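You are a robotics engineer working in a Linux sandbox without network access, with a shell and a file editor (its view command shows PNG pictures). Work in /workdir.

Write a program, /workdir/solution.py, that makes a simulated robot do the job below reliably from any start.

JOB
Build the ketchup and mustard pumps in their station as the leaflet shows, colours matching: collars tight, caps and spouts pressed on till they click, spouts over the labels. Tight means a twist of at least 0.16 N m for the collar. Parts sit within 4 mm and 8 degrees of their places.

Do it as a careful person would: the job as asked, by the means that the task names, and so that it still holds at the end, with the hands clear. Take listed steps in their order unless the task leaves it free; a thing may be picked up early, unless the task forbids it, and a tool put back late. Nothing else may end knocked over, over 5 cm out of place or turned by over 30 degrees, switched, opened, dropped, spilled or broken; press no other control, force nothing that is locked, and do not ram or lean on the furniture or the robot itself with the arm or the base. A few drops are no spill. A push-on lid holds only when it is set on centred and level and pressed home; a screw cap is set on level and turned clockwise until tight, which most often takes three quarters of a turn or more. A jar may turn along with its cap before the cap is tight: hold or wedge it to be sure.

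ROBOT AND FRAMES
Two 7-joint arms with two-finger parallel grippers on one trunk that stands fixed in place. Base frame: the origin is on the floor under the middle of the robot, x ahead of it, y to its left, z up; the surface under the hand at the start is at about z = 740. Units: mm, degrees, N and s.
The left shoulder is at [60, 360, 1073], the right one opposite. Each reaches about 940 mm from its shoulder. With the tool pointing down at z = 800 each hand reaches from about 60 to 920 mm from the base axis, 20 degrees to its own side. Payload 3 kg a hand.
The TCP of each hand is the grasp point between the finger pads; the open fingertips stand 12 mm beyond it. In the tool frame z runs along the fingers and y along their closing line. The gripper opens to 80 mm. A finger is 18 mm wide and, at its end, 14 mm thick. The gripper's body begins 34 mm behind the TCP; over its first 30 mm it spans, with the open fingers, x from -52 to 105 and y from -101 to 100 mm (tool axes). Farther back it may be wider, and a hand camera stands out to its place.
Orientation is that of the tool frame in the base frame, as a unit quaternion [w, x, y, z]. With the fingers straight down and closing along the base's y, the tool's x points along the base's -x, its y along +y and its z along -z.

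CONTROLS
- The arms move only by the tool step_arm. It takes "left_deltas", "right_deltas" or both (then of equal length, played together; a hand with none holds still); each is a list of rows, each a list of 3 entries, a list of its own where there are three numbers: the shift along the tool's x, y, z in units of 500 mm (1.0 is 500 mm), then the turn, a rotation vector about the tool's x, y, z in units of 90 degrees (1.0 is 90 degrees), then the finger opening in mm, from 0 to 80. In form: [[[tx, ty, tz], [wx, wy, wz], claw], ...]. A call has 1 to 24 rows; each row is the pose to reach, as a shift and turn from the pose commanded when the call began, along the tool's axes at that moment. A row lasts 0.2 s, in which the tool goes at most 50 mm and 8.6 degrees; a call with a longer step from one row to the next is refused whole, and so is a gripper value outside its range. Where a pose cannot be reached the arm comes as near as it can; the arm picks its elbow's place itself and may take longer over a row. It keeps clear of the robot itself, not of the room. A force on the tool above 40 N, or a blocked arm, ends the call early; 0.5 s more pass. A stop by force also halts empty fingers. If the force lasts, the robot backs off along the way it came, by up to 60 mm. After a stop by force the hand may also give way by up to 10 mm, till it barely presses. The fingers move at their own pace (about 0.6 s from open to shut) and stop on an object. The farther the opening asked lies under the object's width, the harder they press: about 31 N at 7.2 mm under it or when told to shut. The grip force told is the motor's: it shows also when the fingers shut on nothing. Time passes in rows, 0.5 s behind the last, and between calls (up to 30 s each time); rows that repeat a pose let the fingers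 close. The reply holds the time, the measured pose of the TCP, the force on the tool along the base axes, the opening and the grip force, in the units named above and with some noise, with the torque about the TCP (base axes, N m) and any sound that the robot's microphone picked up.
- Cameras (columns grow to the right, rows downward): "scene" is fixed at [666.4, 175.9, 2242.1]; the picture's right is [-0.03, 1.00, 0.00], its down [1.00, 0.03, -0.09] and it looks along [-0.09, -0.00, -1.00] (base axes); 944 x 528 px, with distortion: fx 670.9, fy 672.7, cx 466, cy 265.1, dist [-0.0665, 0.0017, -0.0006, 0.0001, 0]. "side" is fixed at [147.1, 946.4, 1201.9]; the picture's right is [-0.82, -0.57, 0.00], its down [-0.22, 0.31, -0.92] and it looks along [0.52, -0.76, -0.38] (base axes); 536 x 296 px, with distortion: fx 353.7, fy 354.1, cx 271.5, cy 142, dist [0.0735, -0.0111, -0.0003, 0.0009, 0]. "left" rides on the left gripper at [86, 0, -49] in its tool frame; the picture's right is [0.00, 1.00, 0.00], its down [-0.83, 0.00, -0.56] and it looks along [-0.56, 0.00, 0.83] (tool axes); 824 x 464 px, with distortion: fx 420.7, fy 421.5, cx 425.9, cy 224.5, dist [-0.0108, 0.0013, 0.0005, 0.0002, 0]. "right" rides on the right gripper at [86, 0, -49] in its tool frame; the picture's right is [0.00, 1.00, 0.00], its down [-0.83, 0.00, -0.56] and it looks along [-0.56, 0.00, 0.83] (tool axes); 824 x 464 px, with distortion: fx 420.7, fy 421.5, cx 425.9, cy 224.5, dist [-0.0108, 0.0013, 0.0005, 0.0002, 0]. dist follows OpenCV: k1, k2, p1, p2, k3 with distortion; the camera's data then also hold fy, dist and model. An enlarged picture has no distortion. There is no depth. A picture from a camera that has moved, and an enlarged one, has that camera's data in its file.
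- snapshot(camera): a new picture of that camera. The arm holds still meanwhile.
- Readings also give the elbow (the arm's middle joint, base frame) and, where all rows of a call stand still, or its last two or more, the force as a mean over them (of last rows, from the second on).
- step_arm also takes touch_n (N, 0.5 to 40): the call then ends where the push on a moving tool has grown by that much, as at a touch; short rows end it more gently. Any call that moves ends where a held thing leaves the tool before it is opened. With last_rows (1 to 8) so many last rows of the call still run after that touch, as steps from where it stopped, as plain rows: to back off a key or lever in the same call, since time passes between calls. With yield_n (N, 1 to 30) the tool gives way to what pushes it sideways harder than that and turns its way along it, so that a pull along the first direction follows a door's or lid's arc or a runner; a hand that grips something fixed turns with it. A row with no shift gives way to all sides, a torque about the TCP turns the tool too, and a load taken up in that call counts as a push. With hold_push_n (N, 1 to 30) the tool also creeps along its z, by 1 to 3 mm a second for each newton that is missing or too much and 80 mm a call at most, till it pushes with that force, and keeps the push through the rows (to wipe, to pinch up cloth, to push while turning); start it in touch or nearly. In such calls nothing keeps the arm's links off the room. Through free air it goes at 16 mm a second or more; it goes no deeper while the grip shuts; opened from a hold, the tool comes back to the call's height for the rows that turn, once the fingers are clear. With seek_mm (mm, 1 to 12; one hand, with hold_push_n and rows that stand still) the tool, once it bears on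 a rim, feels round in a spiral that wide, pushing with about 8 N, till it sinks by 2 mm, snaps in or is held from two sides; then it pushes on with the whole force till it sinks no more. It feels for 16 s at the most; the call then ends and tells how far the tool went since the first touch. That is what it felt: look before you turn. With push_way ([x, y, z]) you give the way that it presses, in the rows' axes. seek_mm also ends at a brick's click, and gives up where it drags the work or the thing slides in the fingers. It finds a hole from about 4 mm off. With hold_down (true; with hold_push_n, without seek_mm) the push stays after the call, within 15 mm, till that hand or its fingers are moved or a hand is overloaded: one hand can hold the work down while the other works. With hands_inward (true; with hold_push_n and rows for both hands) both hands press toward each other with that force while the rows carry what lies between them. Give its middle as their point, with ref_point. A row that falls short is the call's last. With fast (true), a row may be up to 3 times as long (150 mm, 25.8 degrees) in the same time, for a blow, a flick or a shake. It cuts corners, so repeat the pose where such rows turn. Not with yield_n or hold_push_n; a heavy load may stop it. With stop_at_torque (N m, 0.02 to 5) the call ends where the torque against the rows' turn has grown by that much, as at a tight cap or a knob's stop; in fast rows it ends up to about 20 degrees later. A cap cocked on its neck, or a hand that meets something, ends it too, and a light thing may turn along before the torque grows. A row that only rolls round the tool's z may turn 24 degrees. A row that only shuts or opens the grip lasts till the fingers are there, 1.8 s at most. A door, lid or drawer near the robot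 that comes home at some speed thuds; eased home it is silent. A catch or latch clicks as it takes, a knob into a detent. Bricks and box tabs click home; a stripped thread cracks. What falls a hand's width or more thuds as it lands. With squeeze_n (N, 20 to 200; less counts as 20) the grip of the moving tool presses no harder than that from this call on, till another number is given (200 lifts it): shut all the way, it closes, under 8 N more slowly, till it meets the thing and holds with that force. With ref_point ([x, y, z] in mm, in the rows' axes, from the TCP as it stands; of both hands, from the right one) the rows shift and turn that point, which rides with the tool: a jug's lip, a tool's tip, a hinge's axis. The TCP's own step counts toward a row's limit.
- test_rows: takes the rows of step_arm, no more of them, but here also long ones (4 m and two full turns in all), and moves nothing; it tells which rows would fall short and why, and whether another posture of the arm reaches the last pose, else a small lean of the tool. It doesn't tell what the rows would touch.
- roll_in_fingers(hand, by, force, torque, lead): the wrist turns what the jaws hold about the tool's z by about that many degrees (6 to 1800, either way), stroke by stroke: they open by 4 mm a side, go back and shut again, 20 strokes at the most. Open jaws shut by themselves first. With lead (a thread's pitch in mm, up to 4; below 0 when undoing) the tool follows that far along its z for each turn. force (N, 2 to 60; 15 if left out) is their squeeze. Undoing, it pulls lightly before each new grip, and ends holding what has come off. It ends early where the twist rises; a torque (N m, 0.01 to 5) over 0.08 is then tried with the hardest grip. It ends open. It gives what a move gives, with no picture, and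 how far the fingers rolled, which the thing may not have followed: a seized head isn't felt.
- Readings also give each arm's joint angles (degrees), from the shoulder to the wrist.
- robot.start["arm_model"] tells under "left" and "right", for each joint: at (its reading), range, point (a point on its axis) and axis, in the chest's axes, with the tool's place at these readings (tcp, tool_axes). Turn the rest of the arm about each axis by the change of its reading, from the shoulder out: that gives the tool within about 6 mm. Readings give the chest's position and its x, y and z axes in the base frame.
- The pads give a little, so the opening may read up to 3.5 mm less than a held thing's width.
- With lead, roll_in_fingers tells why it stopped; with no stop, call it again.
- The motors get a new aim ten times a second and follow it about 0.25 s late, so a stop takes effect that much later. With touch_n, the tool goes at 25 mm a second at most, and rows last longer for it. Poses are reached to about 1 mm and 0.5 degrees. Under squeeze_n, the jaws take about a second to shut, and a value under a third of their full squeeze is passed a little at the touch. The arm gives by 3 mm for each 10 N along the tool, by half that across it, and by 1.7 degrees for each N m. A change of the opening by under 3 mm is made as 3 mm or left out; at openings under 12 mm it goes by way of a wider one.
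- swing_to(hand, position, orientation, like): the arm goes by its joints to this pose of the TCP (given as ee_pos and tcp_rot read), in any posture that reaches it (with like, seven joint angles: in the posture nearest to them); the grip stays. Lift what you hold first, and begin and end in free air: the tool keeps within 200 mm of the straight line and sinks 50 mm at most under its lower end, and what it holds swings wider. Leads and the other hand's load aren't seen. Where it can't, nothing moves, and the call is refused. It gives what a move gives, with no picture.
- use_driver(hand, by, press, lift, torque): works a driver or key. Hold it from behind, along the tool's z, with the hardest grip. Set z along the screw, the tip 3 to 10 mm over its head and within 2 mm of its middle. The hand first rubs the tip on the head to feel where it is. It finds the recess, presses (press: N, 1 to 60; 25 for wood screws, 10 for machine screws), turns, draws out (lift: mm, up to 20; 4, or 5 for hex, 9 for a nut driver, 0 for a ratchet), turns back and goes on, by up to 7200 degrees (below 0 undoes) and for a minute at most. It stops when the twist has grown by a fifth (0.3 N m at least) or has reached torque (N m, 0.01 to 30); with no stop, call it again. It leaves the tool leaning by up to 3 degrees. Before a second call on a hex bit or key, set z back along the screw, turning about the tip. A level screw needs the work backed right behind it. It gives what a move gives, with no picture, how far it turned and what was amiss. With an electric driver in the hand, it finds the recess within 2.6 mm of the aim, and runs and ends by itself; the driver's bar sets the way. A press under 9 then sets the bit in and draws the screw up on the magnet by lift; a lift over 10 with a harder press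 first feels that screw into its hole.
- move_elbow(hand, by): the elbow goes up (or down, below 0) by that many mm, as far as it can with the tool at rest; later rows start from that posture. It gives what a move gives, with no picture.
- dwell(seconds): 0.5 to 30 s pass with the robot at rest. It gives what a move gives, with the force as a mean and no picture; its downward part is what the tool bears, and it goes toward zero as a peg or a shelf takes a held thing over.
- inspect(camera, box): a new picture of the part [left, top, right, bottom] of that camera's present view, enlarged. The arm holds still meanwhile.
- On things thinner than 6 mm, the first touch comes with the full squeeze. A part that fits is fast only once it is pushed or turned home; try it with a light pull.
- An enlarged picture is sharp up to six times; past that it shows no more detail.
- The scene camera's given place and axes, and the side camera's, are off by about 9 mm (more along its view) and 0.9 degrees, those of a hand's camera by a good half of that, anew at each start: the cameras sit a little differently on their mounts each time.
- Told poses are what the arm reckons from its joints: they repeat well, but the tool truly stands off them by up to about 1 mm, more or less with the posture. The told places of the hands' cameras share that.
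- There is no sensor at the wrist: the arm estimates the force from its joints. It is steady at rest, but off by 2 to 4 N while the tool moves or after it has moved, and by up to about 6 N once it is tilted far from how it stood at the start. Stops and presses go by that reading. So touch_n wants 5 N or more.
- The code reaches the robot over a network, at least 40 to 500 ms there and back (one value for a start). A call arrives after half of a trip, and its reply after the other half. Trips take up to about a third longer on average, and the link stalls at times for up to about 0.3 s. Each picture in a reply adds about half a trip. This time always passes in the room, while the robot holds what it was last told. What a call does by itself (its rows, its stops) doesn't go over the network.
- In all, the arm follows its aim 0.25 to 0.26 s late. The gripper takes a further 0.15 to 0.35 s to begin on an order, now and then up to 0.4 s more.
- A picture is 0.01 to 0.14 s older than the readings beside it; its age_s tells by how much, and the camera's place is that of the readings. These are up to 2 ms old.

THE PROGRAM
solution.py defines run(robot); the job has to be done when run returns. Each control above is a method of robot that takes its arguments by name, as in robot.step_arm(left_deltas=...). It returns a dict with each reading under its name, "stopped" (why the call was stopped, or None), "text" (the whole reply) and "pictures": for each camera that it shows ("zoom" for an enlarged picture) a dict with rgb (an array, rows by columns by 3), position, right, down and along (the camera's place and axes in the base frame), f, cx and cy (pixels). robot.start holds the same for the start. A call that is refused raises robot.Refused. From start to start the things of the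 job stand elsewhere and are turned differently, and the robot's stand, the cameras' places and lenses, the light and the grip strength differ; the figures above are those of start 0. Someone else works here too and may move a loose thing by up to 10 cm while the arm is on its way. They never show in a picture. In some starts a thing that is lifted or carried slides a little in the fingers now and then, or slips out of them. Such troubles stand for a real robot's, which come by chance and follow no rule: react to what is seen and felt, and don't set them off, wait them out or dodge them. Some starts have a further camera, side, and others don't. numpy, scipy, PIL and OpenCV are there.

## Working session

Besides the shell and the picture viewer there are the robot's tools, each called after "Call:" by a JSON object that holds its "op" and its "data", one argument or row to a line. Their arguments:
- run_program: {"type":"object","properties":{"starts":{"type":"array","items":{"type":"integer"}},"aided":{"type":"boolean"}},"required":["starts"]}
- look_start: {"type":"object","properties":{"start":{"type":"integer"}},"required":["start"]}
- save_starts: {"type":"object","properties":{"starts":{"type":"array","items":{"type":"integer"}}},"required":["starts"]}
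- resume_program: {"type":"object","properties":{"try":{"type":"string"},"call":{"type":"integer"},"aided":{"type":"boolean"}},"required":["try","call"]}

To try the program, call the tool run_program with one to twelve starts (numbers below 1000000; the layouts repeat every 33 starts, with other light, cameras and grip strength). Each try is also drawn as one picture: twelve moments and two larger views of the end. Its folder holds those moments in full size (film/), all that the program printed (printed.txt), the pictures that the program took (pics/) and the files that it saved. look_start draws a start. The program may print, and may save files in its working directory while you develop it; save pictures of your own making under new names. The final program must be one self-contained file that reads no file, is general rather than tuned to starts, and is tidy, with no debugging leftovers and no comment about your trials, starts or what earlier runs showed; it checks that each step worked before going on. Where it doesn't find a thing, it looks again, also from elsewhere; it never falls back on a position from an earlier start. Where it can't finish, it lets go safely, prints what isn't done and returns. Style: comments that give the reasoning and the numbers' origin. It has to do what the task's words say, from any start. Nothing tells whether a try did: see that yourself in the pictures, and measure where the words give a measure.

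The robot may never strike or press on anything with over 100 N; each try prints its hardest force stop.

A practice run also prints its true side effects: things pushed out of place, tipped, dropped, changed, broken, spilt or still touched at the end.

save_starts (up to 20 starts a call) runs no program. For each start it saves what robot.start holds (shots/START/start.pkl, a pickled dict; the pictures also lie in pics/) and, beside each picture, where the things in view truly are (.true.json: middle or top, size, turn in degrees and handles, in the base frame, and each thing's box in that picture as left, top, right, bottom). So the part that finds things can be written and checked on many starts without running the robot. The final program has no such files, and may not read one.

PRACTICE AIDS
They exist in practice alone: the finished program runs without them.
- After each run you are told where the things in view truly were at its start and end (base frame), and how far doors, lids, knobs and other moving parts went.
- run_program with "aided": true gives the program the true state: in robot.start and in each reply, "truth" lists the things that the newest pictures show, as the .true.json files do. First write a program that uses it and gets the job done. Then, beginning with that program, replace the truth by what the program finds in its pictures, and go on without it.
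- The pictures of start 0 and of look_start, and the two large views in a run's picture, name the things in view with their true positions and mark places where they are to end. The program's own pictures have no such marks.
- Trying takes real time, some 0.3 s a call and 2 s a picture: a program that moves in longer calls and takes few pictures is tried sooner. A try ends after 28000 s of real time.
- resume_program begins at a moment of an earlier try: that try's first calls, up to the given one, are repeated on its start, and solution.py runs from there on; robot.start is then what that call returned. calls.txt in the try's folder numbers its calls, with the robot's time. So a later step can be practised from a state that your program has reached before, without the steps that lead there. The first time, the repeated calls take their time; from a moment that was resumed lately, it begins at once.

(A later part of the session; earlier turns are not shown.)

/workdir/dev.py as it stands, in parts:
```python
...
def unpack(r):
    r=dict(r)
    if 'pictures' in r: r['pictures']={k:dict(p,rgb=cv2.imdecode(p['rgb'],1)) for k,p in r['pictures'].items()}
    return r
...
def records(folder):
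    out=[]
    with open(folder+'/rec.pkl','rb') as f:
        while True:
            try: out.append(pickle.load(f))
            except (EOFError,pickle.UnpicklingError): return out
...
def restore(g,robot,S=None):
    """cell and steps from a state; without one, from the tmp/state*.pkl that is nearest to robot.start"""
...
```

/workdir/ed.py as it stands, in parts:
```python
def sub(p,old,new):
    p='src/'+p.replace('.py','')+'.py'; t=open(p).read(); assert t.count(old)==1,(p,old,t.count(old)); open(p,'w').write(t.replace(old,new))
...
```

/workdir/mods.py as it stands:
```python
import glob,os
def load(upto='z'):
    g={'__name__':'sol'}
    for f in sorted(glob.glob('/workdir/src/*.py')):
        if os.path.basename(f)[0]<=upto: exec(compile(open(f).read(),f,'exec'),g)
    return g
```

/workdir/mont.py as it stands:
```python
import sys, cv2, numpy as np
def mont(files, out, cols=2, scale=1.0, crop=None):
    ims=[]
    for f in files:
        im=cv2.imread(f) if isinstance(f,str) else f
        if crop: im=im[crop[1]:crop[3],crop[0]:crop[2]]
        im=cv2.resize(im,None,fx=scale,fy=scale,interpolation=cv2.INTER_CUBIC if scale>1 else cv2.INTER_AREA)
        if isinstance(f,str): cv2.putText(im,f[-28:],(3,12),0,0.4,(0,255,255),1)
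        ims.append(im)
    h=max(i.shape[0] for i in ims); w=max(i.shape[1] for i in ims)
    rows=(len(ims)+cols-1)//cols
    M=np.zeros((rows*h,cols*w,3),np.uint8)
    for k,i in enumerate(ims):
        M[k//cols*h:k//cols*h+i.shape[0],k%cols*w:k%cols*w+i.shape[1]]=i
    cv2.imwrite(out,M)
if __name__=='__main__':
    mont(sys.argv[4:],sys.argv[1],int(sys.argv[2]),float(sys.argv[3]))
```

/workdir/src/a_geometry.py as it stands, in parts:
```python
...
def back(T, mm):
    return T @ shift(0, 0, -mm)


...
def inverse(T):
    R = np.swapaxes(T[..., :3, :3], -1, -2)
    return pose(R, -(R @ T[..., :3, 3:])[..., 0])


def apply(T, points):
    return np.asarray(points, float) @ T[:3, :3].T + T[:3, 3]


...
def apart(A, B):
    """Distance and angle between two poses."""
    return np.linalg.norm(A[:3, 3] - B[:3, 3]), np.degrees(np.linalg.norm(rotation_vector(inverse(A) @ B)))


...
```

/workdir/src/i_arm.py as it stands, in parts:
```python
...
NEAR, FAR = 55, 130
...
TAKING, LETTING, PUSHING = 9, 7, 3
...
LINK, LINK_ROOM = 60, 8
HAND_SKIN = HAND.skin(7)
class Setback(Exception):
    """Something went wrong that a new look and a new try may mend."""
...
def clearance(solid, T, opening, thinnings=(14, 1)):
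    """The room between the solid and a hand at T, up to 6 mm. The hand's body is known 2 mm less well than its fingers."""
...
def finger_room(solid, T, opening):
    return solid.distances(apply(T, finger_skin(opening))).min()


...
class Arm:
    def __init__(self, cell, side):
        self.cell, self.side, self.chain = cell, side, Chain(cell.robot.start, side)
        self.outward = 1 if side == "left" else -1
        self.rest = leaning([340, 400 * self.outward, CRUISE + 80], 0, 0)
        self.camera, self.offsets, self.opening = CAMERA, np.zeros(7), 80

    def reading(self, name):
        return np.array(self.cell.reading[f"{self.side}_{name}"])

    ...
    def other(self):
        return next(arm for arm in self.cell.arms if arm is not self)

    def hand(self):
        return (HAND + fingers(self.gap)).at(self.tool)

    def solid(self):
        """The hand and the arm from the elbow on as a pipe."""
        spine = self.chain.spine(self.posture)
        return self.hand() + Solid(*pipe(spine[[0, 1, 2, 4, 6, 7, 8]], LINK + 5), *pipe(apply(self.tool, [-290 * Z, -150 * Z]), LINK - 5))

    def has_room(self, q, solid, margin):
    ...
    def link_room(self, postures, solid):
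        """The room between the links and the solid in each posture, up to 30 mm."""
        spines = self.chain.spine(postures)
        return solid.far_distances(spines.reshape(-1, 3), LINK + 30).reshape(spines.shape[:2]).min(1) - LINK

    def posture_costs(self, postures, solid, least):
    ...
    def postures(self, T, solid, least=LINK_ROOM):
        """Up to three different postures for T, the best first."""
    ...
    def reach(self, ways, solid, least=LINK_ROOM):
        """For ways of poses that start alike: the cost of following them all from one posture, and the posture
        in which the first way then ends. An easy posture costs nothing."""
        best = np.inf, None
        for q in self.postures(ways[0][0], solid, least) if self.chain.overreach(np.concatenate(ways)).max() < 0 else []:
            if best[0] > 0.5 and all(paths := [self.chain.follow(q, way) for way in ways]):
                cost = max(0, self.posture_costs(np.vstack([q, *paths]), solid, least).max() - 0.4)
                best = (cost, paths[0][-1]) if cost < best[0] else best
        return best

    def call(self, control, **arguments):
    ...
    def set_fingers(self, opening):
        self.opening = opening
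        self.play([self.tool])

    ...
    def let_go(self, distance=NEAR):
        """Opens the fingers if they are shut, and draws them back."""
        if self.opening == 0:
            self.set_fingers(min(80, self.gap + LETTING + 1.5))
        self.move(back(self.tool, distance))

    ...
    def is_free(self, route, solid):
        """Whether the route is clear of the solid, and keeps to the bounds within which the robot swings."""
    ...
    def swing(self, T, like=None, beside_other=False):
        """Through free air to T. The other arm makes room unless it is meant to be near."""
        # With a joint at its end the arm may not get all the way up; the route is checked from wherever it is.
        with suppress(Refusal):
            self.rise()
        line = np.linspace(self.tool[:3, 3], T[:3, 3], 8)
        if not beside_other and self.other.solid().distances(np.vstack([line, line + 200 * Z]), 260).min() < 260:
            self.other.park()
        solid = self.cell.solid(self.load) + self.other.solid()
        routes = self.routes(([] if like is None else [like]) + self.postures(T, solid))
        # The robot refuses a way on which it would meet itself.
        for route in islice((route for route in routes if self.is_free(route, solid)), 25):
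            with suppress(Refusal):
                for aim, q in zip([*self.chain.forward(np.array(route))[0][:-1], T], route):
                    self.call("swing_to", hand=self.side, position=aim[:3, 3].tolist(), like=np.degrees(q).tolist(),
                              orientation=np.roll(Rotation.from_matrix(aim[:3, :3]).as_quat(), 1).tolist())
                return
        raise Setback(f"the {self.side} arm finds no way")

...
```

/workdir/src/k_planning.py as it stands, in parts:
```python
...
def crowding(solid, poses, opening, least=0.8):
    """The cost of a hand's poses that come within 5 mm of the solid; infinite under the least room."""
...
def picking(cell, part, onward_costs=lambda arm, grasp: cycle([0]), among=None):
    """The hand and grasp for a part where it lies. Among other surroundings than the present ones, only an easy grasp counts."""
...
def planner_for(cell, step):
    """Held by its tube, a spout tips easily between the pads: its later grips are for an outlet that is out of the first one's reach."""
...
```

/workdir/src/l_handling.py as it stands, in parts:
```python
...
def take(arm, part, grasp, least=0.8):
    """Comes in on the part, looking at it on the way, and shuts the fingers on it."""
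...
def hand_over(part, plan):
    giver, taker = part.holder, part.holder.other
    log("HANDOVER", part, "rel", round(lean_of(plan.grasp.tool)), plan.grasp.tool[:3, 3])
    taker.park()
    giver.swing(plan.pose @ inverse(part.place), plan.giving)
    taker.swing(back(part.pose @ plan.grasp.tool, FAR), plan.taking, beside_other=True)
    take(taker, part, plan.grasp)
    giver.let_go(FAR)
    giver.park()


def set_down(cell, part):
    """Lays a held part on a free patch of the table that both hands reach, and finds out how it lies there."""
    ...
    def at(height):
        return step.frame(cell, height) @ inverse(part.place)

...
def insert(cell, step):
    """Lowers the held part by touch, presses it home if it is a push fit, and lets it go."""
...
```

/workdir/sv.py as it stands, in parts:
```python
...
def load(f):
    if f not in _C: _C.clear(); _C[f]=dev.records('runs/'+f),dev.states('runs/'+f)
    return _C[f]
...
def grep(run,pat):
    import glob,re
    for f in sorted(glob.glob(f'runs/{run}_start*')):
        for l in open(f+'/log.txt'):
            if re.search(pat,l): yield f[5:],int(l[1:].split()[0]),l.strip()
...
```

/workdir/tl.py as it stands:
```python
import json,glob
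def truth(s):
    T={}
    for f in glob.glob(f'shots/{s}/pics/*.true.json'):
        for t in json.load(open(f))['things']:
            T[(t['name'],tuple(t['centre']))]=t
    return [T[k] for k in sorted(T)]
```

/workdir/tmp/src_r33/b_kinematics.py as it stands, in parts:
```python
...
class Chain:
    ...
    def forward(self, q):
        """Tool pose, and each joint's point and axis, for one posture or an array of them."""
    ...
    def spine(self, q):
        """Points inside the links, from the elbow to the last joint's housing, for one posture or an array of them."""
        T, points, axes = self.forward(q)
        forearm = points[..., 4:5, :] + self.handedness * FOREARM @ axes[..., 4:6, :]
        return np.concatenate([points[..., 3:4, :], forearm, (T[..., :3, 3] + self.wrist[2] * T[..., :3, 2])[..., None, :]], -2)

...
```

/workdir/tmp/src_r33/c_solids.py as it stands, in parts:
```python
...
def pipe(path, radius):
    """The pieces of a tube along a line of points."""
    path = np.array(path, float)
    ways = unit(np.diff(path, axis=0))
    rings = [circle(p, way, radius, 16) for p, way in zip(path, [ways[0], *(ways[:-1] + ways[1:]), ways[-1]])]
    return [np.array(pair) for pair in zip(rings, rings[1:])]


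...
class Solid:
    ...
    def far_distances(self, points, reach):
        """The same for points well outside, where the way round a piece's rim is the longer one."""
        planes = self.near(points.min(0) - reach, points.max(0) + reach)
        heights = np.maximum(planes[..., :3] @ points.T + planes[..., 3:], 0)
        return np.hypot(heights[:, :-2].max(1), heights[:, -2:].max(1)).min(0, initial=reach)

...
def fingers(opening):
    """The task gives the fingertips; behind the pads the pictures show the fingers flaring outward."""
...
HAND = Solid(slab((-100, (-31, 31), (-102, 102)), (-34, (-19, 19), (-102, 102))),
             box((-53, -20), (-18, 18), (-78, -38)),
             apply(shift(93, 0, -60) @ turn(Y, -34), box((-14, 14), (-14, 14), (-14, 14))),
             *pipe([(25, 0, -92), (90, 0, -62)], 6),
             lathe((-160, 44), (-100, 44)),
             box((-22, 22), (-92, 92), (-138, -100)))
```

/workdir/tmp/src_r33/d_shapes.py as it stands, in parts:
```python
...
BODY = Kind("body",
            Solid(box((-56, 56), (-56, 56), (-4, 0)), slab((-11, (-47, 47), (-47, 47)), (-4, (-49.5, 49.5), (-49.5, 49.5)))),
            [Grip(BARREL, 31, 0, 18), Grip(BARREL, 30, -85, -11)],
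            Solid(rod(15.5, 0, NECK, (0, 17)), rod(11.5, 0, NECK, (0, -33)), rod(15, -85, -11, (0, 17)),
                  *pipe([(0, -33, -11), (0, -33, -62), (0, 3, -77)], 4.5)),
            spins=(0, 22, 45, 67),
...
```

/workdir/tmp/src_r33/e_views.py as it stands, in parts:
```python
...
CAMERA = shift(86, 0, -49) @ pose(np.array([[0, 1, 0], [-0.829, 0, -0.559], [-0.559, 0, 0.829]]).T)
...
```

```bash
cd /workdir; cat > tmp/s51.py <<'E'
import sys; sys.path.insert(0,'.')
from sv import *
import glob
rec,S=load('036_start50')
cell,steps=dev.restore(G,None,dict(S[103],start=rec[0][2]))
L,R=cell.arms
q=np.radians(rec[104][1]['like']); T=L.chain.forward(q)[0]
print(T[:3], L.chain.spine(q))
sk=apply(T,HAND_SKIN)
print('hand to other',R.solid().far_distances(sk,300).min(),'spine to other',R.solid().far_distances(L.chain.spine(q),400).min())
print(R.chain.spine(R.posture))
out=[]
for f in sorted(glob.glob('runs/036_start*')+glob.glob('runs/033_start*')):
    rec=dev.records(f)
    for k,(n,kw,r) in enumerate(rec):
        if n=='swing_to':
            s=1 if kw['hand']=='left' else -1
            out.append((f[5:],k,kw['hand'],isinstance(r,str),kw['position'][0],s*kw['position'][1],kw['position'][2],s*kw['like'][0],kw['like'][1],s*kw['like'][2]))
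import pickle; pickle.dump(out,open('tmp/sw.pkl','wb'))
for o in sorted(out,key=lambda o:o[5])[:200]:
    if o[0]!='036_start50' or o[1]<106: print(o[:4],np.array(o[4:]))
E
python tmp/s51.py | cut -c1-150 | head -70
```

```text
[[   0.5    0.6    0.6  512.2]
 [   0.6   -0.8    0.3 -205.9]
 [   0.6    0.2   -0.7 1040. ]] [[ 188.9  162.4 1298.9]
 [ 211.2  134.1 1373.1]
 [ 249.1   58.1 1332.8]
 [ 266.4  -15.4 1277.9]
 [ 264.3  -73.3 1221.8]
 [ 286.7 -126.  1190.6]
 [ 312.9 -178.5 1162.7]
 [ 365.9 -176.3 1208.4]
 [ 383.2 -261.1 1192.3]]
hand to other 48.253738211290184 spine to other 41.16843678124977
[[-137.9 -353.  1332.8]
 [-119.9 -358.9 1413.1]
 [ -28.7 -367.2 1392. ]
 [  61.  -350.3 1371.9]
 [ 132.6 -316.7 1356.4]
 [ 196.1 -317.5 1341.8]
 [ 259.2 -323.2 1327.2]
 [ 252.8 -392.9 1327. ]
 [ 340.4 -401.  1326.9]]
('033_start2', 215, 'left', False) [ 463.3 -236.6 1040.    59.6   24.3    3.4]
('033_start2', 119, 'right', False) [ 439.8 -236.  1189.2  -49.6   16.6   -2.3]
('033_start29', 510, 'right', False) [ 446.4 -222.5 1078.2  -11.9   31.3  -53.7]
('036_start49', 44, 'right', False) [ 447.8 -217.4 1260.5   22.3   14.9  -82. ]
('036_start50', 104, 'left', True) [ 512.2 -205.9 1040.    53.8   31.7    8.8]
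```

```bash
cd /workdir; cat src/c_solids.py; N=$(grep -n "met something" runs/036_start64/log.txt | head -1 | cut -d: -f1); sed -n "$((N-14)),$((N+12))p" runs/036_start64/log.txt | cut -c1-230
```

```text
# ----------------------------------------------------------------------------------------------
# Solids. Every shape is a few convex pieces; a piece is a stack of rings of corner points.
# ----------------------------------------------------------------------------------------------


def circle(centre, axis, radius, count=32):
    axis = unit(axis)
    u = unit(np.cross(Y if abs(axis[0]) > 0.9 else X, axis))
    return centre + radius * spin(axis, np.arange(count) * 2 * np.pi / count) @ u


def lathe(*profile, at=(0, 0)):
    """A round piece along z, from pairs of height and radius."""
    return np.array([circle(np.array([*at, z]), Z, radius) for z, radius in profile])


def slab(*profile):
    """A four-sided piece along z, from triples of height, x range and y range."""
    return np.array([[[x[0], y[0], z], [x[1], y[0], z], [x[1], y[1], z], [x[0], y[1], z]] for z, x, y in profile], float)


def box(x, y, z):
    return slab((z[0], x, y), (z[1], x, y))


def pipe(path, radius):
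    """The pieces of a tube along a line of points."""
    path = np.array(path, float)
    ways = unit(np.diff(path, axis=0))
    rings = [circle(p, way, radius, 16) for p, way in zip(path, [ways[0], *(ways[:-1] + ways[1:]), ways[-1]])]
    return [np.array(pair) for pair in zip(rings, rings[1:])]


def bounding_planes(piece):
    """Sixteen planes round the piece and one at each end, as rows of normal and offset."""
    axis = unit(np.cross(piece[0, 1] - piece[0, 0], piece[0, 2] - piece[0, 1]))
    axis = axis * np.sign(axis @ (piece[-1].mean(0) - piece[0].mean(0)))
    outward = spin(axis, np.arange(16) * np.pi / 8) @ unit(piece[0, 1] - piece[0, 0])
    first, last = (piece[0] @ outward.T).max(0), (piece[-1] @ outward.T).max(0)
    length = axis @ (piece[-1].mean(0) - piece[0].mean(0))
    taper = (last - first) / length * (len(piece) == 2)
    normals = np.vstack([unit(outward - taper[:, None] * axis), axis, -axis])
    return np.c_[normals, -(piece.reshape(-1, 3) @ normals.T).max(0)]


def evenly(line, spacing):
    """Points along a line of points, no farther apart than the spacing."""
    way = np.r_[0, np.cumsum(np.linalg.norm(np.diff(line, axis=0), axis=1))]
    steps = np.linspace(0, way[-1], int(np.ceil(way[-1] / spacing)) + 1)
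    return np.stack([np.interp(steps, way, column) for column in line.T], 1)


class Solid:
    def __init__(self, *pieces, planes=None, shades=""):
        self.pieces, self.shades = pieces, np.broadcast_to(shades, len(pieces))
        self.planes = np.array([bounding_planes(p) for p in pieces]).reshape(-1, 18, 4) if planes is None else planes
        self.low = np.array([p.min((0, 1)) for p in pieces]).reshape(-1, 3)
        self.high = np.array([p.max((0, 1)) for p in pieces]).reshape(-1, 3)

    def at(self, T, shade=None):
        return Solid(*(apply(T, p) for p in self.pieces), planes=self.planes @ inverse(T), shades=shade or self.shades)

    def __add__(self, other):
        return Solid(*self.pieces, *other.pieces, planes=np.r_[self.planes, other.planes], shades=np.r_[self.shades, other.shades])

    def only(self, chosen):
        return Solid(*(self.pieces[k] for k in np.flatnonzero(chosen)), planes=self.planes[chosen])

    def skin(self, spacing):
        """Points all over the surface."""
        points = []
        for piece in self.pieces:
            ends = piece[[0, -1]].mean(1, keepdims=True) + 0 * piece[:1]
            rings = np.concatenate([ends[:1], piece, ends[1:]])
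            for a, b in zip(rings, rings[1:]):
                for t in np.linspace(0, 1, int(np.linalg.norm(b - a, axis=1).max() / spacing) + 2):
                    ring = a + t * (b - a)
                    edges = zip(ring, np.roll(ring, 1, 0)) if len(ring) == 4 else [[*ring, ring[0]]]
                    points += [evenly(np.array(edge), spacing) for edge in edges]
        points = np.vstack(points)
        # Where points crowd, the outermost one of each small cell is enough.
        points = points[np.argsort(-np.linalg.norm(points - points.mean(0), axis=1))]
        return points[np.unique(np.round(points / (0.7 * spacing)), axis=0, return_index=True)[1]]

    def near(self, low, high):
        return self.planes[(self.low < high).all(1) & (self.high > low).all(1)]

    def distances(self, points, reach=12):
        """How far each point lies outside the solid (below 0: inside), up to `reach`."""
        planes = self.near(points.min(0) - reach, points.max(0) + reach)
        return (planes[..., :3] @ points.T + planes[..., 3:]).max(1).min(0, initial=reach)

    def far_distances(self, points, reach):
        """The same for points well outside, where the way round a piece's rim is the longer one."""
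        planes = self.near(points.min(0) - reach, points.max(0) + reach)
        heights = np.maximum(planes[..., :3] @ points.T + planes[..., 3:], 0)
        return np.hypot(heights[:, :-2].max(1), heights[:, -2:].max(1)).min(0, initial=reach)

    def hides(self, eye, points, slack=0.0):
        """Whether the line of sight to each point passes through a piece that is grown by `slack`."""
        planes = self.near(np.minimum(points.min(0), eye) - slack, np.maximum(points.max(0), eye) + slack)
        start = (planes[..., :3] @ eye + planes[..., 3] - slack)[..., None]
        rate = planes[..., :3] @ (points - eye).T + 1e-9
        crossing = -start / rate
        enters, leaves = np.where(rate < 0, crossing, 0).max(1), np.where(rate > 0, crossing, 1).min(1)
        return (np.maximum(enters, 0) < np.minimum(leaves, 1)).any(0)


@lru_cache(64)
def fingers(opening):
    """The task gives the fingertips; behind the pads the pictures show the fingers flaring outward."""
    inner = opening / 2
    tip = box((-9, 9), (inner, inner + 14), (-7, 12))
    root = slab((-35, (-11, 11), (inner, inner + 27)), (-22, (-11, 11), (inner, inner + 27)))
    flare = slab((-22, (-11, 11), (inner, inner + 26)), (-7, (-9.5, 9.5), (inner, inner + 15)))
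    return Solid(*(piece * [1, side, 1] for piece in (tip, root, flare) for side in (1, -1)))


# The hand behind the fingers, as the other hand's camera shows it: palm, plug box, camera, its stalk,
# flange, and the knob and cable beside the flange.
HAND = Solid(slab((-100, (-31, 31), (-102, 102)), (-34, (-19, 19), (-102, 102))),
             box((-53, -20), (-18, 18), (-78, -38)),
             apply(shift(93, 0, -60) @ turn(Y, -34), box((-14, 14), (-14, 14), (-14, 14))),
             *pipe([(25, 0, -92), (90, 0, -62)], 6),
             lathe((-160, 44), (-100, 44)),
             box((-22, 22), (-92, 92), (-138, -100)))
[660 1289s] HANDOVER yellow spout rel 0 [-2.8 -4.8 24.5]
[661 1298s] left step_arm [ 627.7  181.8 1040.3] F [1.  1.1 1. ] M [-13.   0.  -7.] gap 37.2 
[662 1302s] left swing_to [ 339.9  399.3 1119.9] F [0.8 0.4 0.7] M [0. 3. 5.] gap 37.2 
[663 1305s] right step_arm [ 534.8 -221.8 1040. ] F [1.2 1.3 0.6] M [-15.  12.  -2.] gap 28.9 
[664 1309s] right swing_to [ 619.8   -0.4 1039.8] F [ 0.8 -0.4  2.6] M [  9.  71. -26.] gap 28.9 
[665 1312s] left swing_to [ 578.7  132.5 1099.3] F [1.  0.3 1.5] M [15. 11.  0.] gap 37.2 
[666 1313s] left step_arm [ 598.4   67.3 1067.8] F [0.2 0.7 1.3] M [ 2. 10. 19.] gap 37.2 
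[667 1314s] left dwell [ 598.4   67.4 1067.8] F [0.2 0.7 1.3] M [ 3.  9. 17.] gap 37.2 
[669 1316s] right dwell [ 620.4   -0.9 1039.6] F [1.9 0.2 2.6] M [-5. 93. -4.] gap 28.9 
[670 1316s] held yellow spout 0.79 change [-0.5 -1.2  1.7] [-0.4  3.4 -0.2] before ERR [  43.8   74.2 -220.1] tilt 65/0 yaw -131/-99.0 after ERR [  43.6   73.  -218.9] tilt 62/0 yaw -128/-99.0
[671 1319s] left step_arm [ 611.6   20.7 1043.1] F [-1.1  1.4  1.4] M [ 14. -14.  21.] gap 37.2 
[672 1320s] left step_arm [ 611.2   19.4 1043.2] F [-1.4 -0.7  1.4] M [12.  1.  5.] gap 28.9 
[673 1322s] right step_arm [ 620.3   -0.6 1039. ] F [1.5 0.9 1.2] M [  3.  77. -12.] gap 37.0 
[674 1323s] right step_arm [ 618.    -8.9 1043.8] F [2.1 0.3 0.9] M [  3.  81. -25.] gap 36.9 stopped in row 2 (right hand): the force on the tool passed its limit at 40 N (the readings are from after the stop); the commanded pose
[674 1323s] PRINT yellow pump's spout: the right arm met something
[675 1324s] right step_arm [ 597.3  -77.2 1077.9] F [0.6 1.1 2.1] M [-16.  76. -20.] gap 37.0  stops so far: 1, the hardest at 40 N
[676 1331s] right swing_to [ 339.8 -400.4 1119.7] F [1.  1.8 0.7] M [-9. 27.  0.] gap 37.0  stops so far: 1, the hardest at 40 N
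refused swing_to it found no way there; nothing moved
refused swing_to it found no way there; nothing moved
refused swing_to it found no way there; nothing moved
refused swing_to it found no way there; nothing moved
refused swing_to it found no way there; nothing moved
[682 1335s] left swing_to [ 602.9   89.1 1009.7] F [0.8 0.3 2. ] M [-5.  2. 13.] gap 28.9  stops so far: 1, the hardest at 40 N
[683 1342s] left swing_to [ 602.8   53.5 1039.3] F [ 1.7 -1.   0.6] M [21. -2. 18.] gap 28.9  stops so far: 1, the hardest at 40 N
[684 1343s] left step_arm [602.6  53.2 941.3] F [ 3.2 -0.4  3.2] M [ 3. 26. 16.] gap 28.9  stops so far: 1, the hardest at 40 N
[685 1344s] left dwell [602.2  53.2 941.1] F [ 2.7 -1.7  1.4] M [17. 18. 14.] gap 28.9  stops so far: 1, the hardest at 40 N
[686 1344s] pump yellow [641.4  48.2 838.8] 0.74 moved [1.9 2.4 0.1] 0.1 ERR [ 0.4  1.2 -0.7] tilt 0/0 yaw -99/-99.0
```

```bash
cd /workdir; cat > tmp/s52.py <<'E'
import sys; sys.path.insert(0,'.')
from sv import *
rec,S=load('036_start64')
cell,steps=dev.restore(G,None,dict(S[673],start=rec[0][2]))
L,R=cell.arms; p=L.load
own=p.kind.solid.at(p.pose); hand=L.hand()
for mm in range(0,60,5):
    T=back(R.tool,mm)
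    print(mm, round(clearance(own,T,37),1), round(clearance(hand,T,37),1), round(finger_room(hand,T,37),1), round(finger_room(own,T,37),1))
print(inverse(R.tool)@p.pose); print(inverse(R.tool)@L.tool)
ims=[]
for k in (668,670):
    ims.append(dev.unpack(rec[k][2])['pictures'][rec[k][1]['camera']]['rgb'][...,::-1])
cv2.imwrite('tmp/m.png',np.hstack(ims))
print(rec[674][2]['text'][-900:])
E
python tmp/s52.py | cut -c1-400 | head -70
```

```text
0 2.4 1.8 1.8 2.4
5 2.4 1.2 1.2 2.4
10 2.4 1.6 1.6 2.4
15 3.6 2.9 2.9 3.6
20 5.7 5.1 5.1 5.7
25 6.0 6.0 7.4 7.9
30 6.0 6.0 9.7 10.4
35 6.0 6.0 11.9 12.0
40 6.0 6.0 12.0 12.0
45 6.0 6.0 12.0 12.0
50 6.0 6.0 12.0 12.0
55 6.0 6.0 12.0 12.0
[[ 0.5  0.   0.9 -3.2]
 [-0.   1.   0.  -1. ]
 [-0.9 -0.   0.5  1.1]
 [ 0.   0.   0.   1. ]]
[[ 0.2  0.4 -0.9 17. ]
 [ 0.9 -0.5 -0.  -5.4]
 [-0.5 -0.8 -0.5 14.1]
 [ 0.   0.   0.   1. ]]
: [0.387, 0.785, -0.341, 0.343]
left_force: [-0.3, 1.1, 1.4]
left_ft_torque: [0.13, -0.02, -0.05]
left_finger_gap: 28.9
left_finger_force: 36.8
left_joint angles: [5.4, 10.4, 21.9, 121.1, 92.5, 36.4, 83.2]
left_elbow: [189.0, 317.0, 1369.9]
right_ee_pos: [617.7, -8.3, 1044.2]
right_tcp_rot: [-0.18, 0.5, 0.684, 0.5]
right_force: [2.1, 0.3, 0.9]
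right_ft_torque: [0.03, 0.81, -0.25]
right_finger_gap: 36.9
right_finger_force: 0.0
right_joint angles: [68.1, 16.2, -45.9, 119.4, 101.6, 51.5, 24.5]
right_elbow: [167.9, -249.1, 1360.0]
right joints allow a turn about the tool's z of: [90.0, -230.0]
chest position: [0.1, 0.0, 1073.1]
chest axes: [[1.0, 0.0, 0.0], [0.0, 1.0, -0.0001], [0.0, 0.0001, 1.0]]
stops so far: 1, the hardest at 40 N
stopped in row 2 (right hand): the force on the tool passed its limit at 40 N (the readings are from after the stop); the commanded pose is now the measured one
```

View /workdir/tmp/m.png

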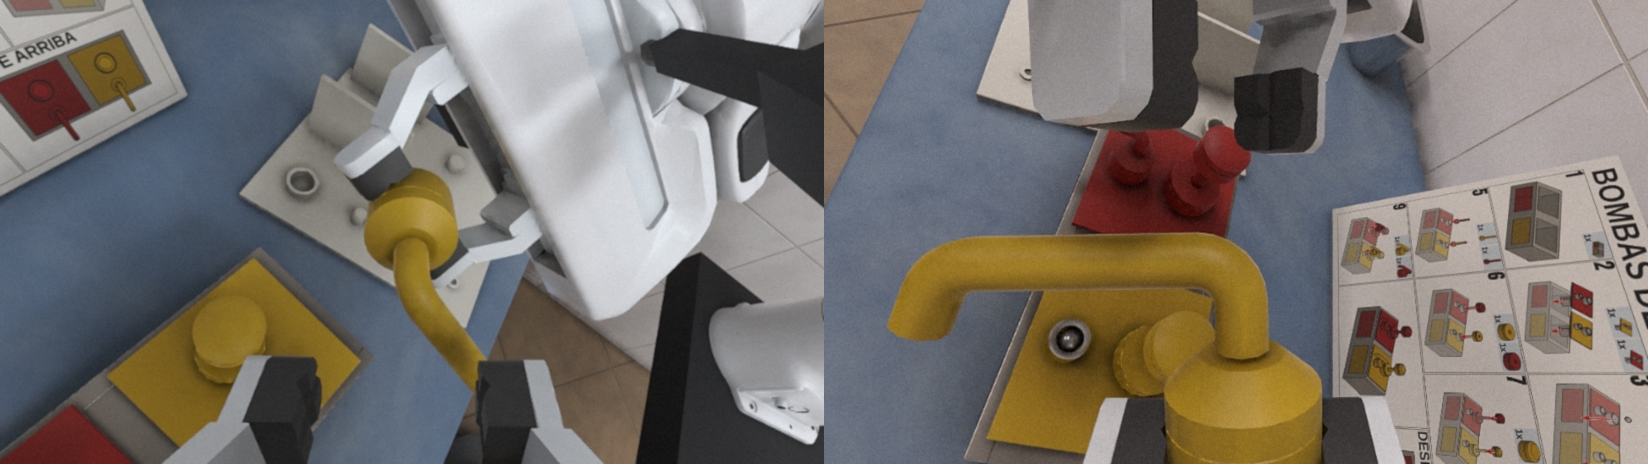

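```bash
cd /workdir; cp -r src tmp/src_r36; cat ed.py; python - <<'E'
from ed import *
sub('i_arm','''        self.camera, self.offsets, self.opening = CAMERA, np.zeros(7), 80
''','''        self.camera, self.offsets, self.opening = CAMERA, np.zeros(7), 80
        # Poses to which the robot found no way.
        self.dead_ends = []
''')
sub('i_arm','''    def solid(self):
        """The hand and the arm from the elbow on as a pipe."""
        spine = self.chain.spine(self.posture)
        return self.hand() + Solid(*pipe(spine[[0, 1, 2, 4, 6, 7, 8]], LINK + 5), *pipe(apply(self.tool, [-290 * Z, -150 * Z]), LINK - 5))
''','''    def links(self, q, T):
        """The arm from the elbow to the hand as a pipe."""
        return Solid(*pipe(self.chain.spine(q)[[0, 1, 2, 4, 6, 7, 8]], LINK + 5), *pipe(apply(T, [-290 * Z, -150 * Z]), LINK - 5))

    def solid(self):
        return self.hand() + self.links(self.posture, self.tool)

    @cached_property
    def parked(self):
        """The room that the arm takes up even when it is out of the way."""
        return HAND.at(self.rest) + self.links(min(self.chain.postures(self.rest), key=self.chain.strain), self.rest)
''')
sub('i_arm','''        """The room between the links and the solid in each posture, up to 30 mm."""
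        spines = self.chain.spine(postures)
        return solid.far_distances(spines.reshape(-1, 3), LINK + 30).reshape(spines.shape[:2]).min(1) - LINK
''','''        """The room between the links and the solid, or the parked other arm, in each posture, up to 30 mm."""
        points = self.chain.spine(postures).reshape(-1, 3)
        rooms = np.minimum(solid.far_distances(points, LINK + 30), self.other.parked.far_distances(points, LINK + 30))
        return rooms.reshape(len(postures), -1).min(1) - LINK
''')
sub('i_arm','''                best = (cost, paths[0][-1]) if cost < best[0] else best
        return best
''','''                best = (cost, paths[0][-1]) if cost < best[0] else best
        return best[0] + 4 * sum(np.less(apart(T, ways[0][-1]), (60, 30)).all() for T in self.dead_ends), best[1]
''')
sub('i_arm','''self.is_free(route, solid)), 25):''','''self.is_free(route, solid)), 15):''')
sub('i_arm','''        raise Setback(f"the {self.side} arm finds no way")''','''        self.dead_ends.append(T)
        raise Setback(f"the {self.side} arm finds no way")''')
sub('l_handling','''    take(taker, part, plan.grasp)
    giver.let_go(FAR)
''','''    take(taker, part, plan.grasp)
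    # The giver opens as wide as leaves it the most room on its way back past the taker's fingers.
    solid, way = taker.hand() + part.kind.solid.at(part.pose), [back(giver.tool, mm) for mm in range(0, 36, 5)]
    giver.set_fingers(min(giver.gap + LETTING + np.arange(1.5, 18, 4), key=lambda opening: crowding(solid, way, opening, -5)))
    giver.let_go(FAR)
''')
E
cat > tmp/s53.py <<'E'
import sys; sys.path.insert(0,'.')
from sv import *
rec,S=load('036_start50')
cell,steps=dev.restore(G,None,dict(S[100],start=rec[0][2]))
st=[s for s in steps if s.kind is BODY][1]; st.part=cell.part(BODY,'yellow')
t=time.time(); p=picking(cell,st.part,planner_for(cell,st).onward_costs); print(p.arm.side,p.cost,p.gate[:3,3],np.degrees(p.posture),time.time()-t)
print(np.degrees(min(cell.arms[1].chain.postures(cell.arms[1].rest),key=cell.arms[1].chain.strain)))
p.arm.dead_ends.append(p.gate)
t=time.time(); p=picking(cell,st.part,planner_for(cell,st).onward_costs); print(p.arm.side,p.cost,p.gate[:3,3],np.degrees(p.posture),time.time()-t)
for f,k,l in grep('036','HANDOVER'):
    rec,S=load(f)
    j=k
    while not(S[j]['parts'] and sum(a[2]==0 for a in S[j]['arms'])==2): j+=1
    cell,steps=dev.restore(G,None,dict(S[j+1],start=rec[0][2]))
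    part=next(p for p in cell.parts if p.holder); taker=part.holder; giver=taker.other
    solid, way = taker.hand() + part.kind.solid.at(part.pose), [back(giver.tool, mm) for mm in range(0, 36, 5)]
    g=np.array(rec[j][2][giver.side+'_finger_gap'])
    print(f,k,part,[round(min(clearance(solid,T,o) for T in way),1) for o in g+7+np.arange(1.5,18,4)])
E
python tmp/s53.py 2>&1 | cut -c1-200 | tail -30
```

```text
def sub(p,old,new):
    p='src/'+p.replace('.py','')+'.py'; t=open(p).read(); assert t.count(old)==1,(p,old,t.count(old)); open(p,'w').write(t.replace(old,new))
def cut(p,a,b,new):
    p='src/'+p.replace('.py','')+'.py'; t=open(p).read(); i=t.index(a); j=t.index(b,i) if b else len(t); open(p,'w').write(t[:i]+new+t[j:])
left 2.375526598623803 [ 527.2 -214.  1040. ] [ 44.4  26.9  13.   93.4 -49.1  47.2 -43.9] 12.4399893283844
[ -3.4 -52.   -3.7 154.9  -3.   77.1  -5. ]
left 2.8102212237010544 [ 527.2 -214.  1040. ] [111.4  59.  -75.7  94.3  39.7  43.1  86.4] 17.098064184188843
036_start33 599 red spout [np.float64(-0.2), np.float64(-0.2), np.float64(-0.2), np.float64(-0.2), np.float64(-0.2)]
036_start33 651 yellow spout [np.float64(2.5), np.float64(2.5), np.float64(2.5), np.float64(2.5), np.float64(2.5)]
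036_start36 569 red spout [np.float64(1.3), np.float64(1.3), np.float64(1.3), np.float64(1.3), np.float64(1.3)]
036_start36 623 yellow spout [np.float64(3.3), np.float64(5.3), np.float64(6.0), np.float64(6.0), np.float64(6.0)]
036_start38 206 red plunger [np.float64(2.9), np.float64(4.9), np.float64(6.0), np.float64(6.0), np.float64(6.0)]
036_start38 550 red spout [np.float64(3.6), np.float64(5.5), np.float64(5.5), np.float64(5.5), np.float64(5.5)]
036_start38 601 yellow spout [np.float64(3.2), np.float64(5.2), np.float64(6.0), np.float64(6.0), np.float64(6.0)]
036_start39 578 red spout [np.float64(1.8), np.float64(1.8), np.float64(2.7), np.float64(3.2), np.float64(4.7)]
036_start39 628 yellow spout [np.float64(2.5), np.float64(4.5), np.float64(5.9), np.float64(6.0), np.float64(6.0)]
036_start39 660 yellow spout [np.float64(2.5), np.float64(4.5), np.float64(5.9), np.float64(6.0), np.float64(6.0)]
036_start43 170 steel spring [np.float64(4.0), np.float64(5.9), np.float64(6.0), np.float64(6.0), np.float64(6.0)]
036_start43 199 red spout [np.float64(3.3), np.float64(3.5), np.float64(3.5), np.float64(3.5), np.float64(3.5)]
036_start43 611 red spout [np.float64(3.3), np.float64(3.5), np.float64(3.5), np.float64(3.5), np.float64(3.5)]
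036_start43 662 yellow spout [np.float64(3.7), np.float64(4.2), np.float64(4.2), np.float64(4.2), np.float64(4.2)]
036_start45 121 red body [np.float64(3.6), np.float64(3.6), np.float64(3.6), np.float64(3.6), np.float64(3.6)]
036_start45 546 red spout [np.float64(3.5), np.float64(5.4), np.float64(6.0), np.float64(6.0), np.float64(6.0)]
036_start45 598 yellow spout [np.float64(3.2), np.float64(3.9), np.float64(3.9), np.float64(3.9), np.float64(3.9)]
036_start47 640 red spout [np.float64(3.5), np.float64(5.3), np.float64(5.3), np.float64(5.3), np.float64(5.3)]
036_start47 693 yellow spout [np.float64(3.1), np.float64(4.0), np.float64(5.3), np.float64(6.0), np.float64(6.0)]
036_start49 205 red plunger [np.float64(1.9), np.float64(3.8), np.float64(5.7), np.float64(6.0), np.float64(6.0)]
036_start49 545 red spout [np.float64(3.3), np.float64(4.9), np.float64(4.9), np.float64(4.9), np.float64(4.9)]
036_start49 598 yellow spout [np.float64(3.1), np.float64(3.1), np.float64(3.1), np.float64(3.1), np.float64(3.1)]
036_start64 146 red body [np.float64(3.0), np.float64(3.6), np.float64(1.7), np.float64(-0.3), np.float64(-2.3)]
036_start64 159 red body [np.float64(3.6), np.float64(5.6), np.float64(6.0), np.float64(6.0), np.float64(6.0)]
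036_start64 611 red spout [np.float64(3.4), np.float64(5.4), np.float64(6.0), np.float64(6.0), np.float64(6.0)]
036_start64 660 yellow spout [np.float64(1.3), np.float64(1.3), np.float64(1.3), np.float64(2.2), np.float64(3.1)]
```

```bash
cd /workdir; python - <<'E'
from ed import *
sub('l_handling','''key=lambda opening: crowding(solid, way, opening, -5)))''','''key=lambda opening: sum(crowding(solid, [T], opening, -5) for T in way)))''')
E
python build.py final; python -m pyflakes solution.py 2>&1 | head; python - <<'E'
import ast,re,collections
t=open('/workdir/solution.py').read(); tree=ast.parse(t)
names=collections.Counter(re.findall(r'[A-Za-z_]\w*',t))
for n in ast.walk(tree):
    if isinstance(n,(ast.FunctionDef,ast.ClassDef)) and names[n.name]<2: print('unused def',n.name)
    if isinstance(n,ast.Name) and isinstance(n.ctx,ast.Store) and names[n.id]<2: print('unused',n.id,n.lineno)
    if isinstance(n,ast.alias) and names[n.asname or n.name]<2: print('unused import',n.name)
    if isinstance(n,ast.Attribute) and isinstance(n.ctx,ast.Store) and names[n.attr]<2: print('unused attr',n.attr)
print(max(map(len,t.splitlines())), sum(len(l)>140 for l in t.splitlines()))
E
cat src/d_shapes.py src/e_views.py
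```

```text
2368 lines
python3.13: No module named pyflakes
unused def __add__
unused def rays
unused def __str__
161 17
# ----------------------------------------------------------------------------------------------
# The things of the job, as measured in enlarged pictures. A part's z is up when it is built in.
# ----------------------------------------------------------------------------------------------

TABLE = 740
COLOURS = ("red", "yellow")

# The station's origin is the middle of its top; the labels are on its -y side.
STATION_TOP = TABLE + 95
WELLS = {"red": -66, "yellow": 66}
STATION = Solid(box((-132, 132), (-62, -50), (-95, 0)), box((-132, 132), (50, 62), (-95, 0)),
                *(box(x, (-50, 50), (-95, 0)) for x in ((-132, -116), (-16, 16), (116, 132))))
STATION += Solid(*(box((x - 52, x + 52), (-62, -61), (-75, -12)) for x in WELLS.values()), shades=COLOURS)
# The room that the finished pumps take up.
PUMPS = Solid(box((-122, 122), (-56, 56), (0, 85)))

# The left rack, from the middle of its plate's top; the right one is its mirror image.
RACK_TOP = TABLE + 8
RACK_PLATE = box((-140, 140), (-120, 120), (-8, 0))
RACK_FITTINGS = [box((19, 131), (y - 2.5, y + 2.5), (0, 89)) for y in (-3.5, 101.5)] + [
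    lathe((0, radius), (height, radius), at=at) for at, radius, height in
    (((-105, -80), 8.5, 4), ((-45, -80), 8.5, 4), ((25, -75.5), 6.5, 16), ((95, -75.5), 17, 10), ((-45, 69.5), 11, 12))]

# A pump body's origin is the middle of its plate's top. Both necks end 18 mm above it.
AXIS, BARREL, OUTLET, NECK = np.eye(4), shift(0, 17, 0), shift(0, -33, 0), 18


@dataclass(eq=False)
class Grip:
    """A round place to grip a part by: a frame on its axis, its width, and its lowest and highest z."""
    frame: np.ndarray
    width: float
    low: float
    high: float


class Kind:
    """A kind of part.

    shown: the solid that shows its shade; steel: the bare steel on a coloured part.
    spins: the turns about z that change its outline; alike: poses with nearly the same outline, and
    marks: points on necks and holes that tell these apart.
    """

    def __init__(self, name, shown, grips, steel=Solid(), spins=(0,), alike=(), marks=np.zeros((1, 3))):
        self.name, self.shown, self.steel, self.solid, self.grips = name, shown, steel, shown + steel, grips
        self.spins, self.alike, self.marks = spins, alike, marks
        self.middle, self.skin, self.round = (shown.low[0] + shown.high[0]) / 2, self.solid.skin(8), len(spins) == 1


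def rod(radius, low, high, at=(0, 0)):
    return lathe((low, radius), (high, radius), at=at)


def mouth(radius, z, at=(0, 0)):
    return circle(np.array([*at, z]), Z, radius, 6)


BODY = Kind("body",
            Solid(box((-56, 56), (-56, 56), (-4, 0)), slab((-11, (-47, 47), (-47, 47)), (-4, (-49.5, 49.5), (-49.5, 49.5)))),
            [Grip(BARREL, 31, 0, 18), Grip(BARREL, 30, -85, -11)],
            Solid(rod(15.5, 0, NECK, (0, 17)), rod(11.5, 0, NECK, (0, -33)), rod(15, -85, -11, (0, 17)),
                  *pipe([(0, -33, -11), (0, -33, -62), (0, 3, -77)], 4.5)),
            spins=(0, 22, 45, 67),
            alike=[turn(Z, spin) @ turn(X, flip, (0, 0, -2)) for spin in (0, 90, 180, 270) for flip in (0, 180)][1:],
            marks=np.vstack([mouth(12, NECK, (0, 17)), mouth(9.5, NECK, (0, -33)), mouth(8, -50, (0, 17)), mouth(8, -80, (0, 17))]))
BALL = Kind("ball", Solid(lathe(*((7 * np.sin(a), 7 * np.cos(a)) for a in np.radians(np.arange(-80, 81, 20))))), [Grip(AXIS, 14, -2.5, 2.5)])
SPRING = Kind("spring", Solid(rod(10.75, -35, 35)), [Grip(AXIS, 21.5, -33, 33)])
PLUNGER = Kind("plunger", Solid(rod(5, 13.5, 75), rod(11.75, 0, 13.5)), [Grip(AXIS, 10, 14, 74), Grip(AXIS, 23.5, 1, 13)])
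COLLAR = Kind("collar", Solid(rod(21, 0, 18)), [Grip(AXIS, 42, 0, 18)], alike=[turn(X, 180, (0, 0, 9))], marks=mouth(2, 18.3))
CAP = Kind("cap", Solid(lathe((0, 18), (18.5, 18), (20.3, 13), (21.5, 7), (22, 1))), [Grip(AXIS, 36, 0, 18)],
           alike=[turn(X, 180, (0, 0, 10))], marks=mouth(2, -0.3))
SPOUT = Kind("spout",
             Solid(lathe((0, 15), (19.5, 15), (25.5, 8.5)),
                   *pipe([(0, 0, 25), (0, 0, 38), (0, -2.5, 43), (0, -8, 45.3), (0, -53, 43.3), (0, -58.5, 40), (0, -62.4, 31)], 5)),
             [Grip(AXIS, 30, 0, 19.5), Grip(AXIS, 10, 28, 42), Grip(shift(0, -8, 45.3) @ turn(X, 92.5), 10, 0, 45)],
             spins=range(0, 360, 30))

# The leaflet's stand, from the middle of its foot: a tent whose front leans back by 27 degrees. Its fine
# print looks like a spring's coils.
LEAFLET = Solid(slab((0, (-98, 98), (-212, 212)), (285, (45, 60), (-212, 212))), shades="steel")
# ----------------------------------------------------------------------------------------------
# Pictures. Only the hand cameras are used: they come close, and they can be calibrated.
# ----------------------------------------------------------------------------------------------

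CAMERA = shift(86, 0, -49) @ pose(np.array([[0, 1, 0], [-0.829, 0, -0.559], [-0.559, 0, 0.829]]).T)


def ramp(values, low, high):
    return np.clip((values - low) / (high - low), 0, 1)


class View:
    def __init__(self, picture, arm, hands):
        self.K = np.array([[picture["f"], 0, picture["cx"]], [0, picture.get("fy", picture["f"]), picture["cy"]], [0, 0, 1]])
        rgb = np.ascontiguousarray(picture["rgb"])
        self.size = rgb.shape[1::-1]
        maps = cv2.initUndistortRectifyMap(self.K, np.array(picture.get("dist", np.zeros(5))), None, self.K, self.size, cv2.CV_32FC1)
        self.rgb = cv2.remap(rgb, *maps, cv2.INTER_CUBIC, borderMode=cv2.BORDER_REPLICATE)
        self.arm, self.posture, self.told_tool, self.hands, self.shades = arm, arm.posture, arm.told, hands, {}
        told = pose(np.array([picture[axis] for axis in ("right", "down", "along")]).T, picture["position"])
        self.on_mount = inverse(arm.told @ CAMERA) @ told
        self.place()

    def place(self):
        """Sets the camera's pose by the arm's calibration."""
        self.tool = self.arm.chain.drift(self.posture, self.arm.offsets) @ self.told_tool
        self.pose = self.tool @ self.arm.camera @ self.on_mount
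        self.eye, self.P = self.pose[:3, 3], self.K @ inverse(self.pose)[:3]

    def project(self, points):
        """Pixels and depths."""
        p = points @ self.P[:, :3].T + self.P[:, 3]
        return p[..., :2] / np.maximum(p[..., 2:], 1), p[..., 2]

    def covers(self, pixels, border=3):
        return ((pixels > border) & (pixels < np.array(self.size) - 1 - border)).all(-1)

    def rays(self, pixels):
        """Directions through the pixels, per mm of depth."""
        return np.concatenate([pixels, np.ones_like(pixels[..., :1])], -1) @ (self.pose[:3, :3] @ np.linalg.inv(self.K)).T

    def blank(self, image, solid, rim):
        """A copy of the image with 0 where the solid shows, and that many pixels round it."""
        mask = np.zeros_like(image)
        for piece in solid.pieces:
            pixels, depths = self.project(piece.reshape(-1, 3))
            if depths.min() > 1:
                cv2.fillConvexPoly(mask, cv2.convexHull(pixels.astype(np.int32)), 1)
        return image * (cv2.dilate(mask, np.ones((2 * rim + 1,) * 2)) == 0)

    def shade(self, name, place):
        """How surely each pixel shows red, yellow, the table's blue, dark, an edge, or steel near that place (1 to 255)."""
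        per_mm = np.clip(round(2 * self.K[0, 0] / np.linalg.norm(place - self.eye)) / 2, 1, 6) if name == "steel" else 0
        if (name, per_mm) not in self.shades:
            r, g, b = cv2.split(cv2.GaussianBlur(self.rgb.astype(np.float32), (0, 0), 0.8))
            # Ratios hold in any light; the 12 grey levels quiet the grain in dark places.
            bright = np.maximum(np.maximum(r, g), b) + 12
            if name == "red":
                sure = ramp((r - np.maximum(g, b) - 0.9 * np.maximum(g - b, 0)) / bright, 0.04, 0.38)
            elif name == "yellow":
                sure = ramp((np.minimum(r, g) - b - 0.9 * np.maximum(r - g, 0)) / bright, 0.05, 0.27)
            elif name == "blue":
                sure = ramp((b - r) / bright, 0.0, 0.2)
            elif name == "dark":
                sure = ramp(-bright, -160, -20)
            elif name == "edge":
                slope = np.hypot(cv2.Sobel(g, -1, 1, 0), cv2.Sobel(g, -1, 0, 1)) / 8
                sure = ramp(slope / (cv2.blur(g, (7, 7)) + 30), 0.012, 0.05)
            else:
                # Steel is a patch of fine glints, above the grain. Closing fills the gaps between a
                # spring's coils; opening then wipes out the thin lines that other things' edges leave.
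                fine = np.abs(r - cv2.GaussianBlur(r, (0, 0), max(1.2, 0.6 * per_mm))) / (cv2.blur(r, (9, 9)) + 30)
                sure = ramp(fine - 3 * np.median(fine), 0.005, 0.025)
                # Where a soft lens blurs the glints, it still shows as a narrow grey patch on the table's blue.
                warmth = cv2.GaussianBlur((r - b) / bright, (0, 0), 0.7 * per_mm)
                warmer = cv2.morphologyEx(warmth, cv2.MORPH_TOPHAT, np.ones((int(35 * per_mm),) * 2))
                sure = np.maximum(sure, ramp(warmer - np.median(warmer), 0.05, 0.15) * ramp(-warmth, -0.35, -0.25))
                for operation, mm in (cv2.MORPH_CLOSE, 5), (cv2.MORPH_OPEN, 7):
                    sure = cv2.morphologyEx(sure, operation, cv2.getStructuringElement(cv2.MORPH_ELLIPSE, (int(mm * per_mm) | 1,) * 2))
            self.shades[name, per_mm] = (1 + 254 * sure).astype(np.uint8)
        return self.shades[name, per_mm]


def lookup(image, pixels):
    return cv2.remap(image, pixels.astype(np.float32), None, cv2.INTER_LINEAR, borderMode=cv2.BORDER_REPLICATE).astype(np.float32)


class Grid:
    """Cells in a box over the table."""

    def __init__(self, low, high, cell):
        self.low, self.cell = np.array(low, float), cell
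        self.shape = tuple(((np.array(high) - low) // cell).astype(int) + 1)

    def places(self, cells):
        return self.low[:np.shape(cells)[-1]] + self.cell * np.asarray(cells)

    def cells(self, places):
        return np.round((places - self.low[:np.shape(places)[-1]]) / self.cell).astype(np.int32)

    def layer(self, view, image, z, known):
        """The image as thrown on the level z; 0 where the view doesn't reach or something known is in the way."""
        H = view.P @ [[0, self.cell, self.low[0]], [self.cell, 0, self.low[1]], [0, 0, z], [0, 0, 1]]
        layer = cv2.warpPerspective(image, H, self.shape[1::-1], flags=cv2.INTER_NEAREST | cv2.WARP_INVERSE_MAP)
        layer[H[2, 0] * np.arange(self.shape[1]) + H[2, 1] * np.arange(self.shape[0])[:, None] < -H[2, 2]] = 0
        for piece in (view.hands + known).pieces:
            corners = piece.reshape(-1, 3) - view.eye
            level = z - view.eye[2]
            if corners[:, 2].max() > level + 1:
                shadow = view.eye[:2] + corners[:, :2] * level / np.clip(corners[:, 2:], level, -5)
                cv2.fillConvexPoly(layer, cv2.convexHull(self.cells(shadow)[:, ::-1].copy()), 0)
        return layer

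    def vote(self, views, shade, known=Solid()):
        """The shade's mean (0 to 1) in each cell over the views that see it; half of that if one view alone does.

        A known thing of the same shade tells nothing about the cells in front of it.
        """
        total, count = np.zeros(self.shape, np.uint16), np.zeros(self.shape, np.uint8)
        for view in views:
            below = view.eye + view.pose[:3, 2] * (view.eye[2] - TABLE) / max(-view.pose[2, 2], 0.5)
            image = view.blank(view.shade(shade, below), known.only(known.shades == shade), 2)
            for k in range(self.shape[2]):
                layer = self.layer(view, image, self.low[2] + k * self.cell, known)
                total[..., k] += layer
                count[..., k] += layer > 0
        return total / (np.float32(255) * np.maximum(count, 2))
```

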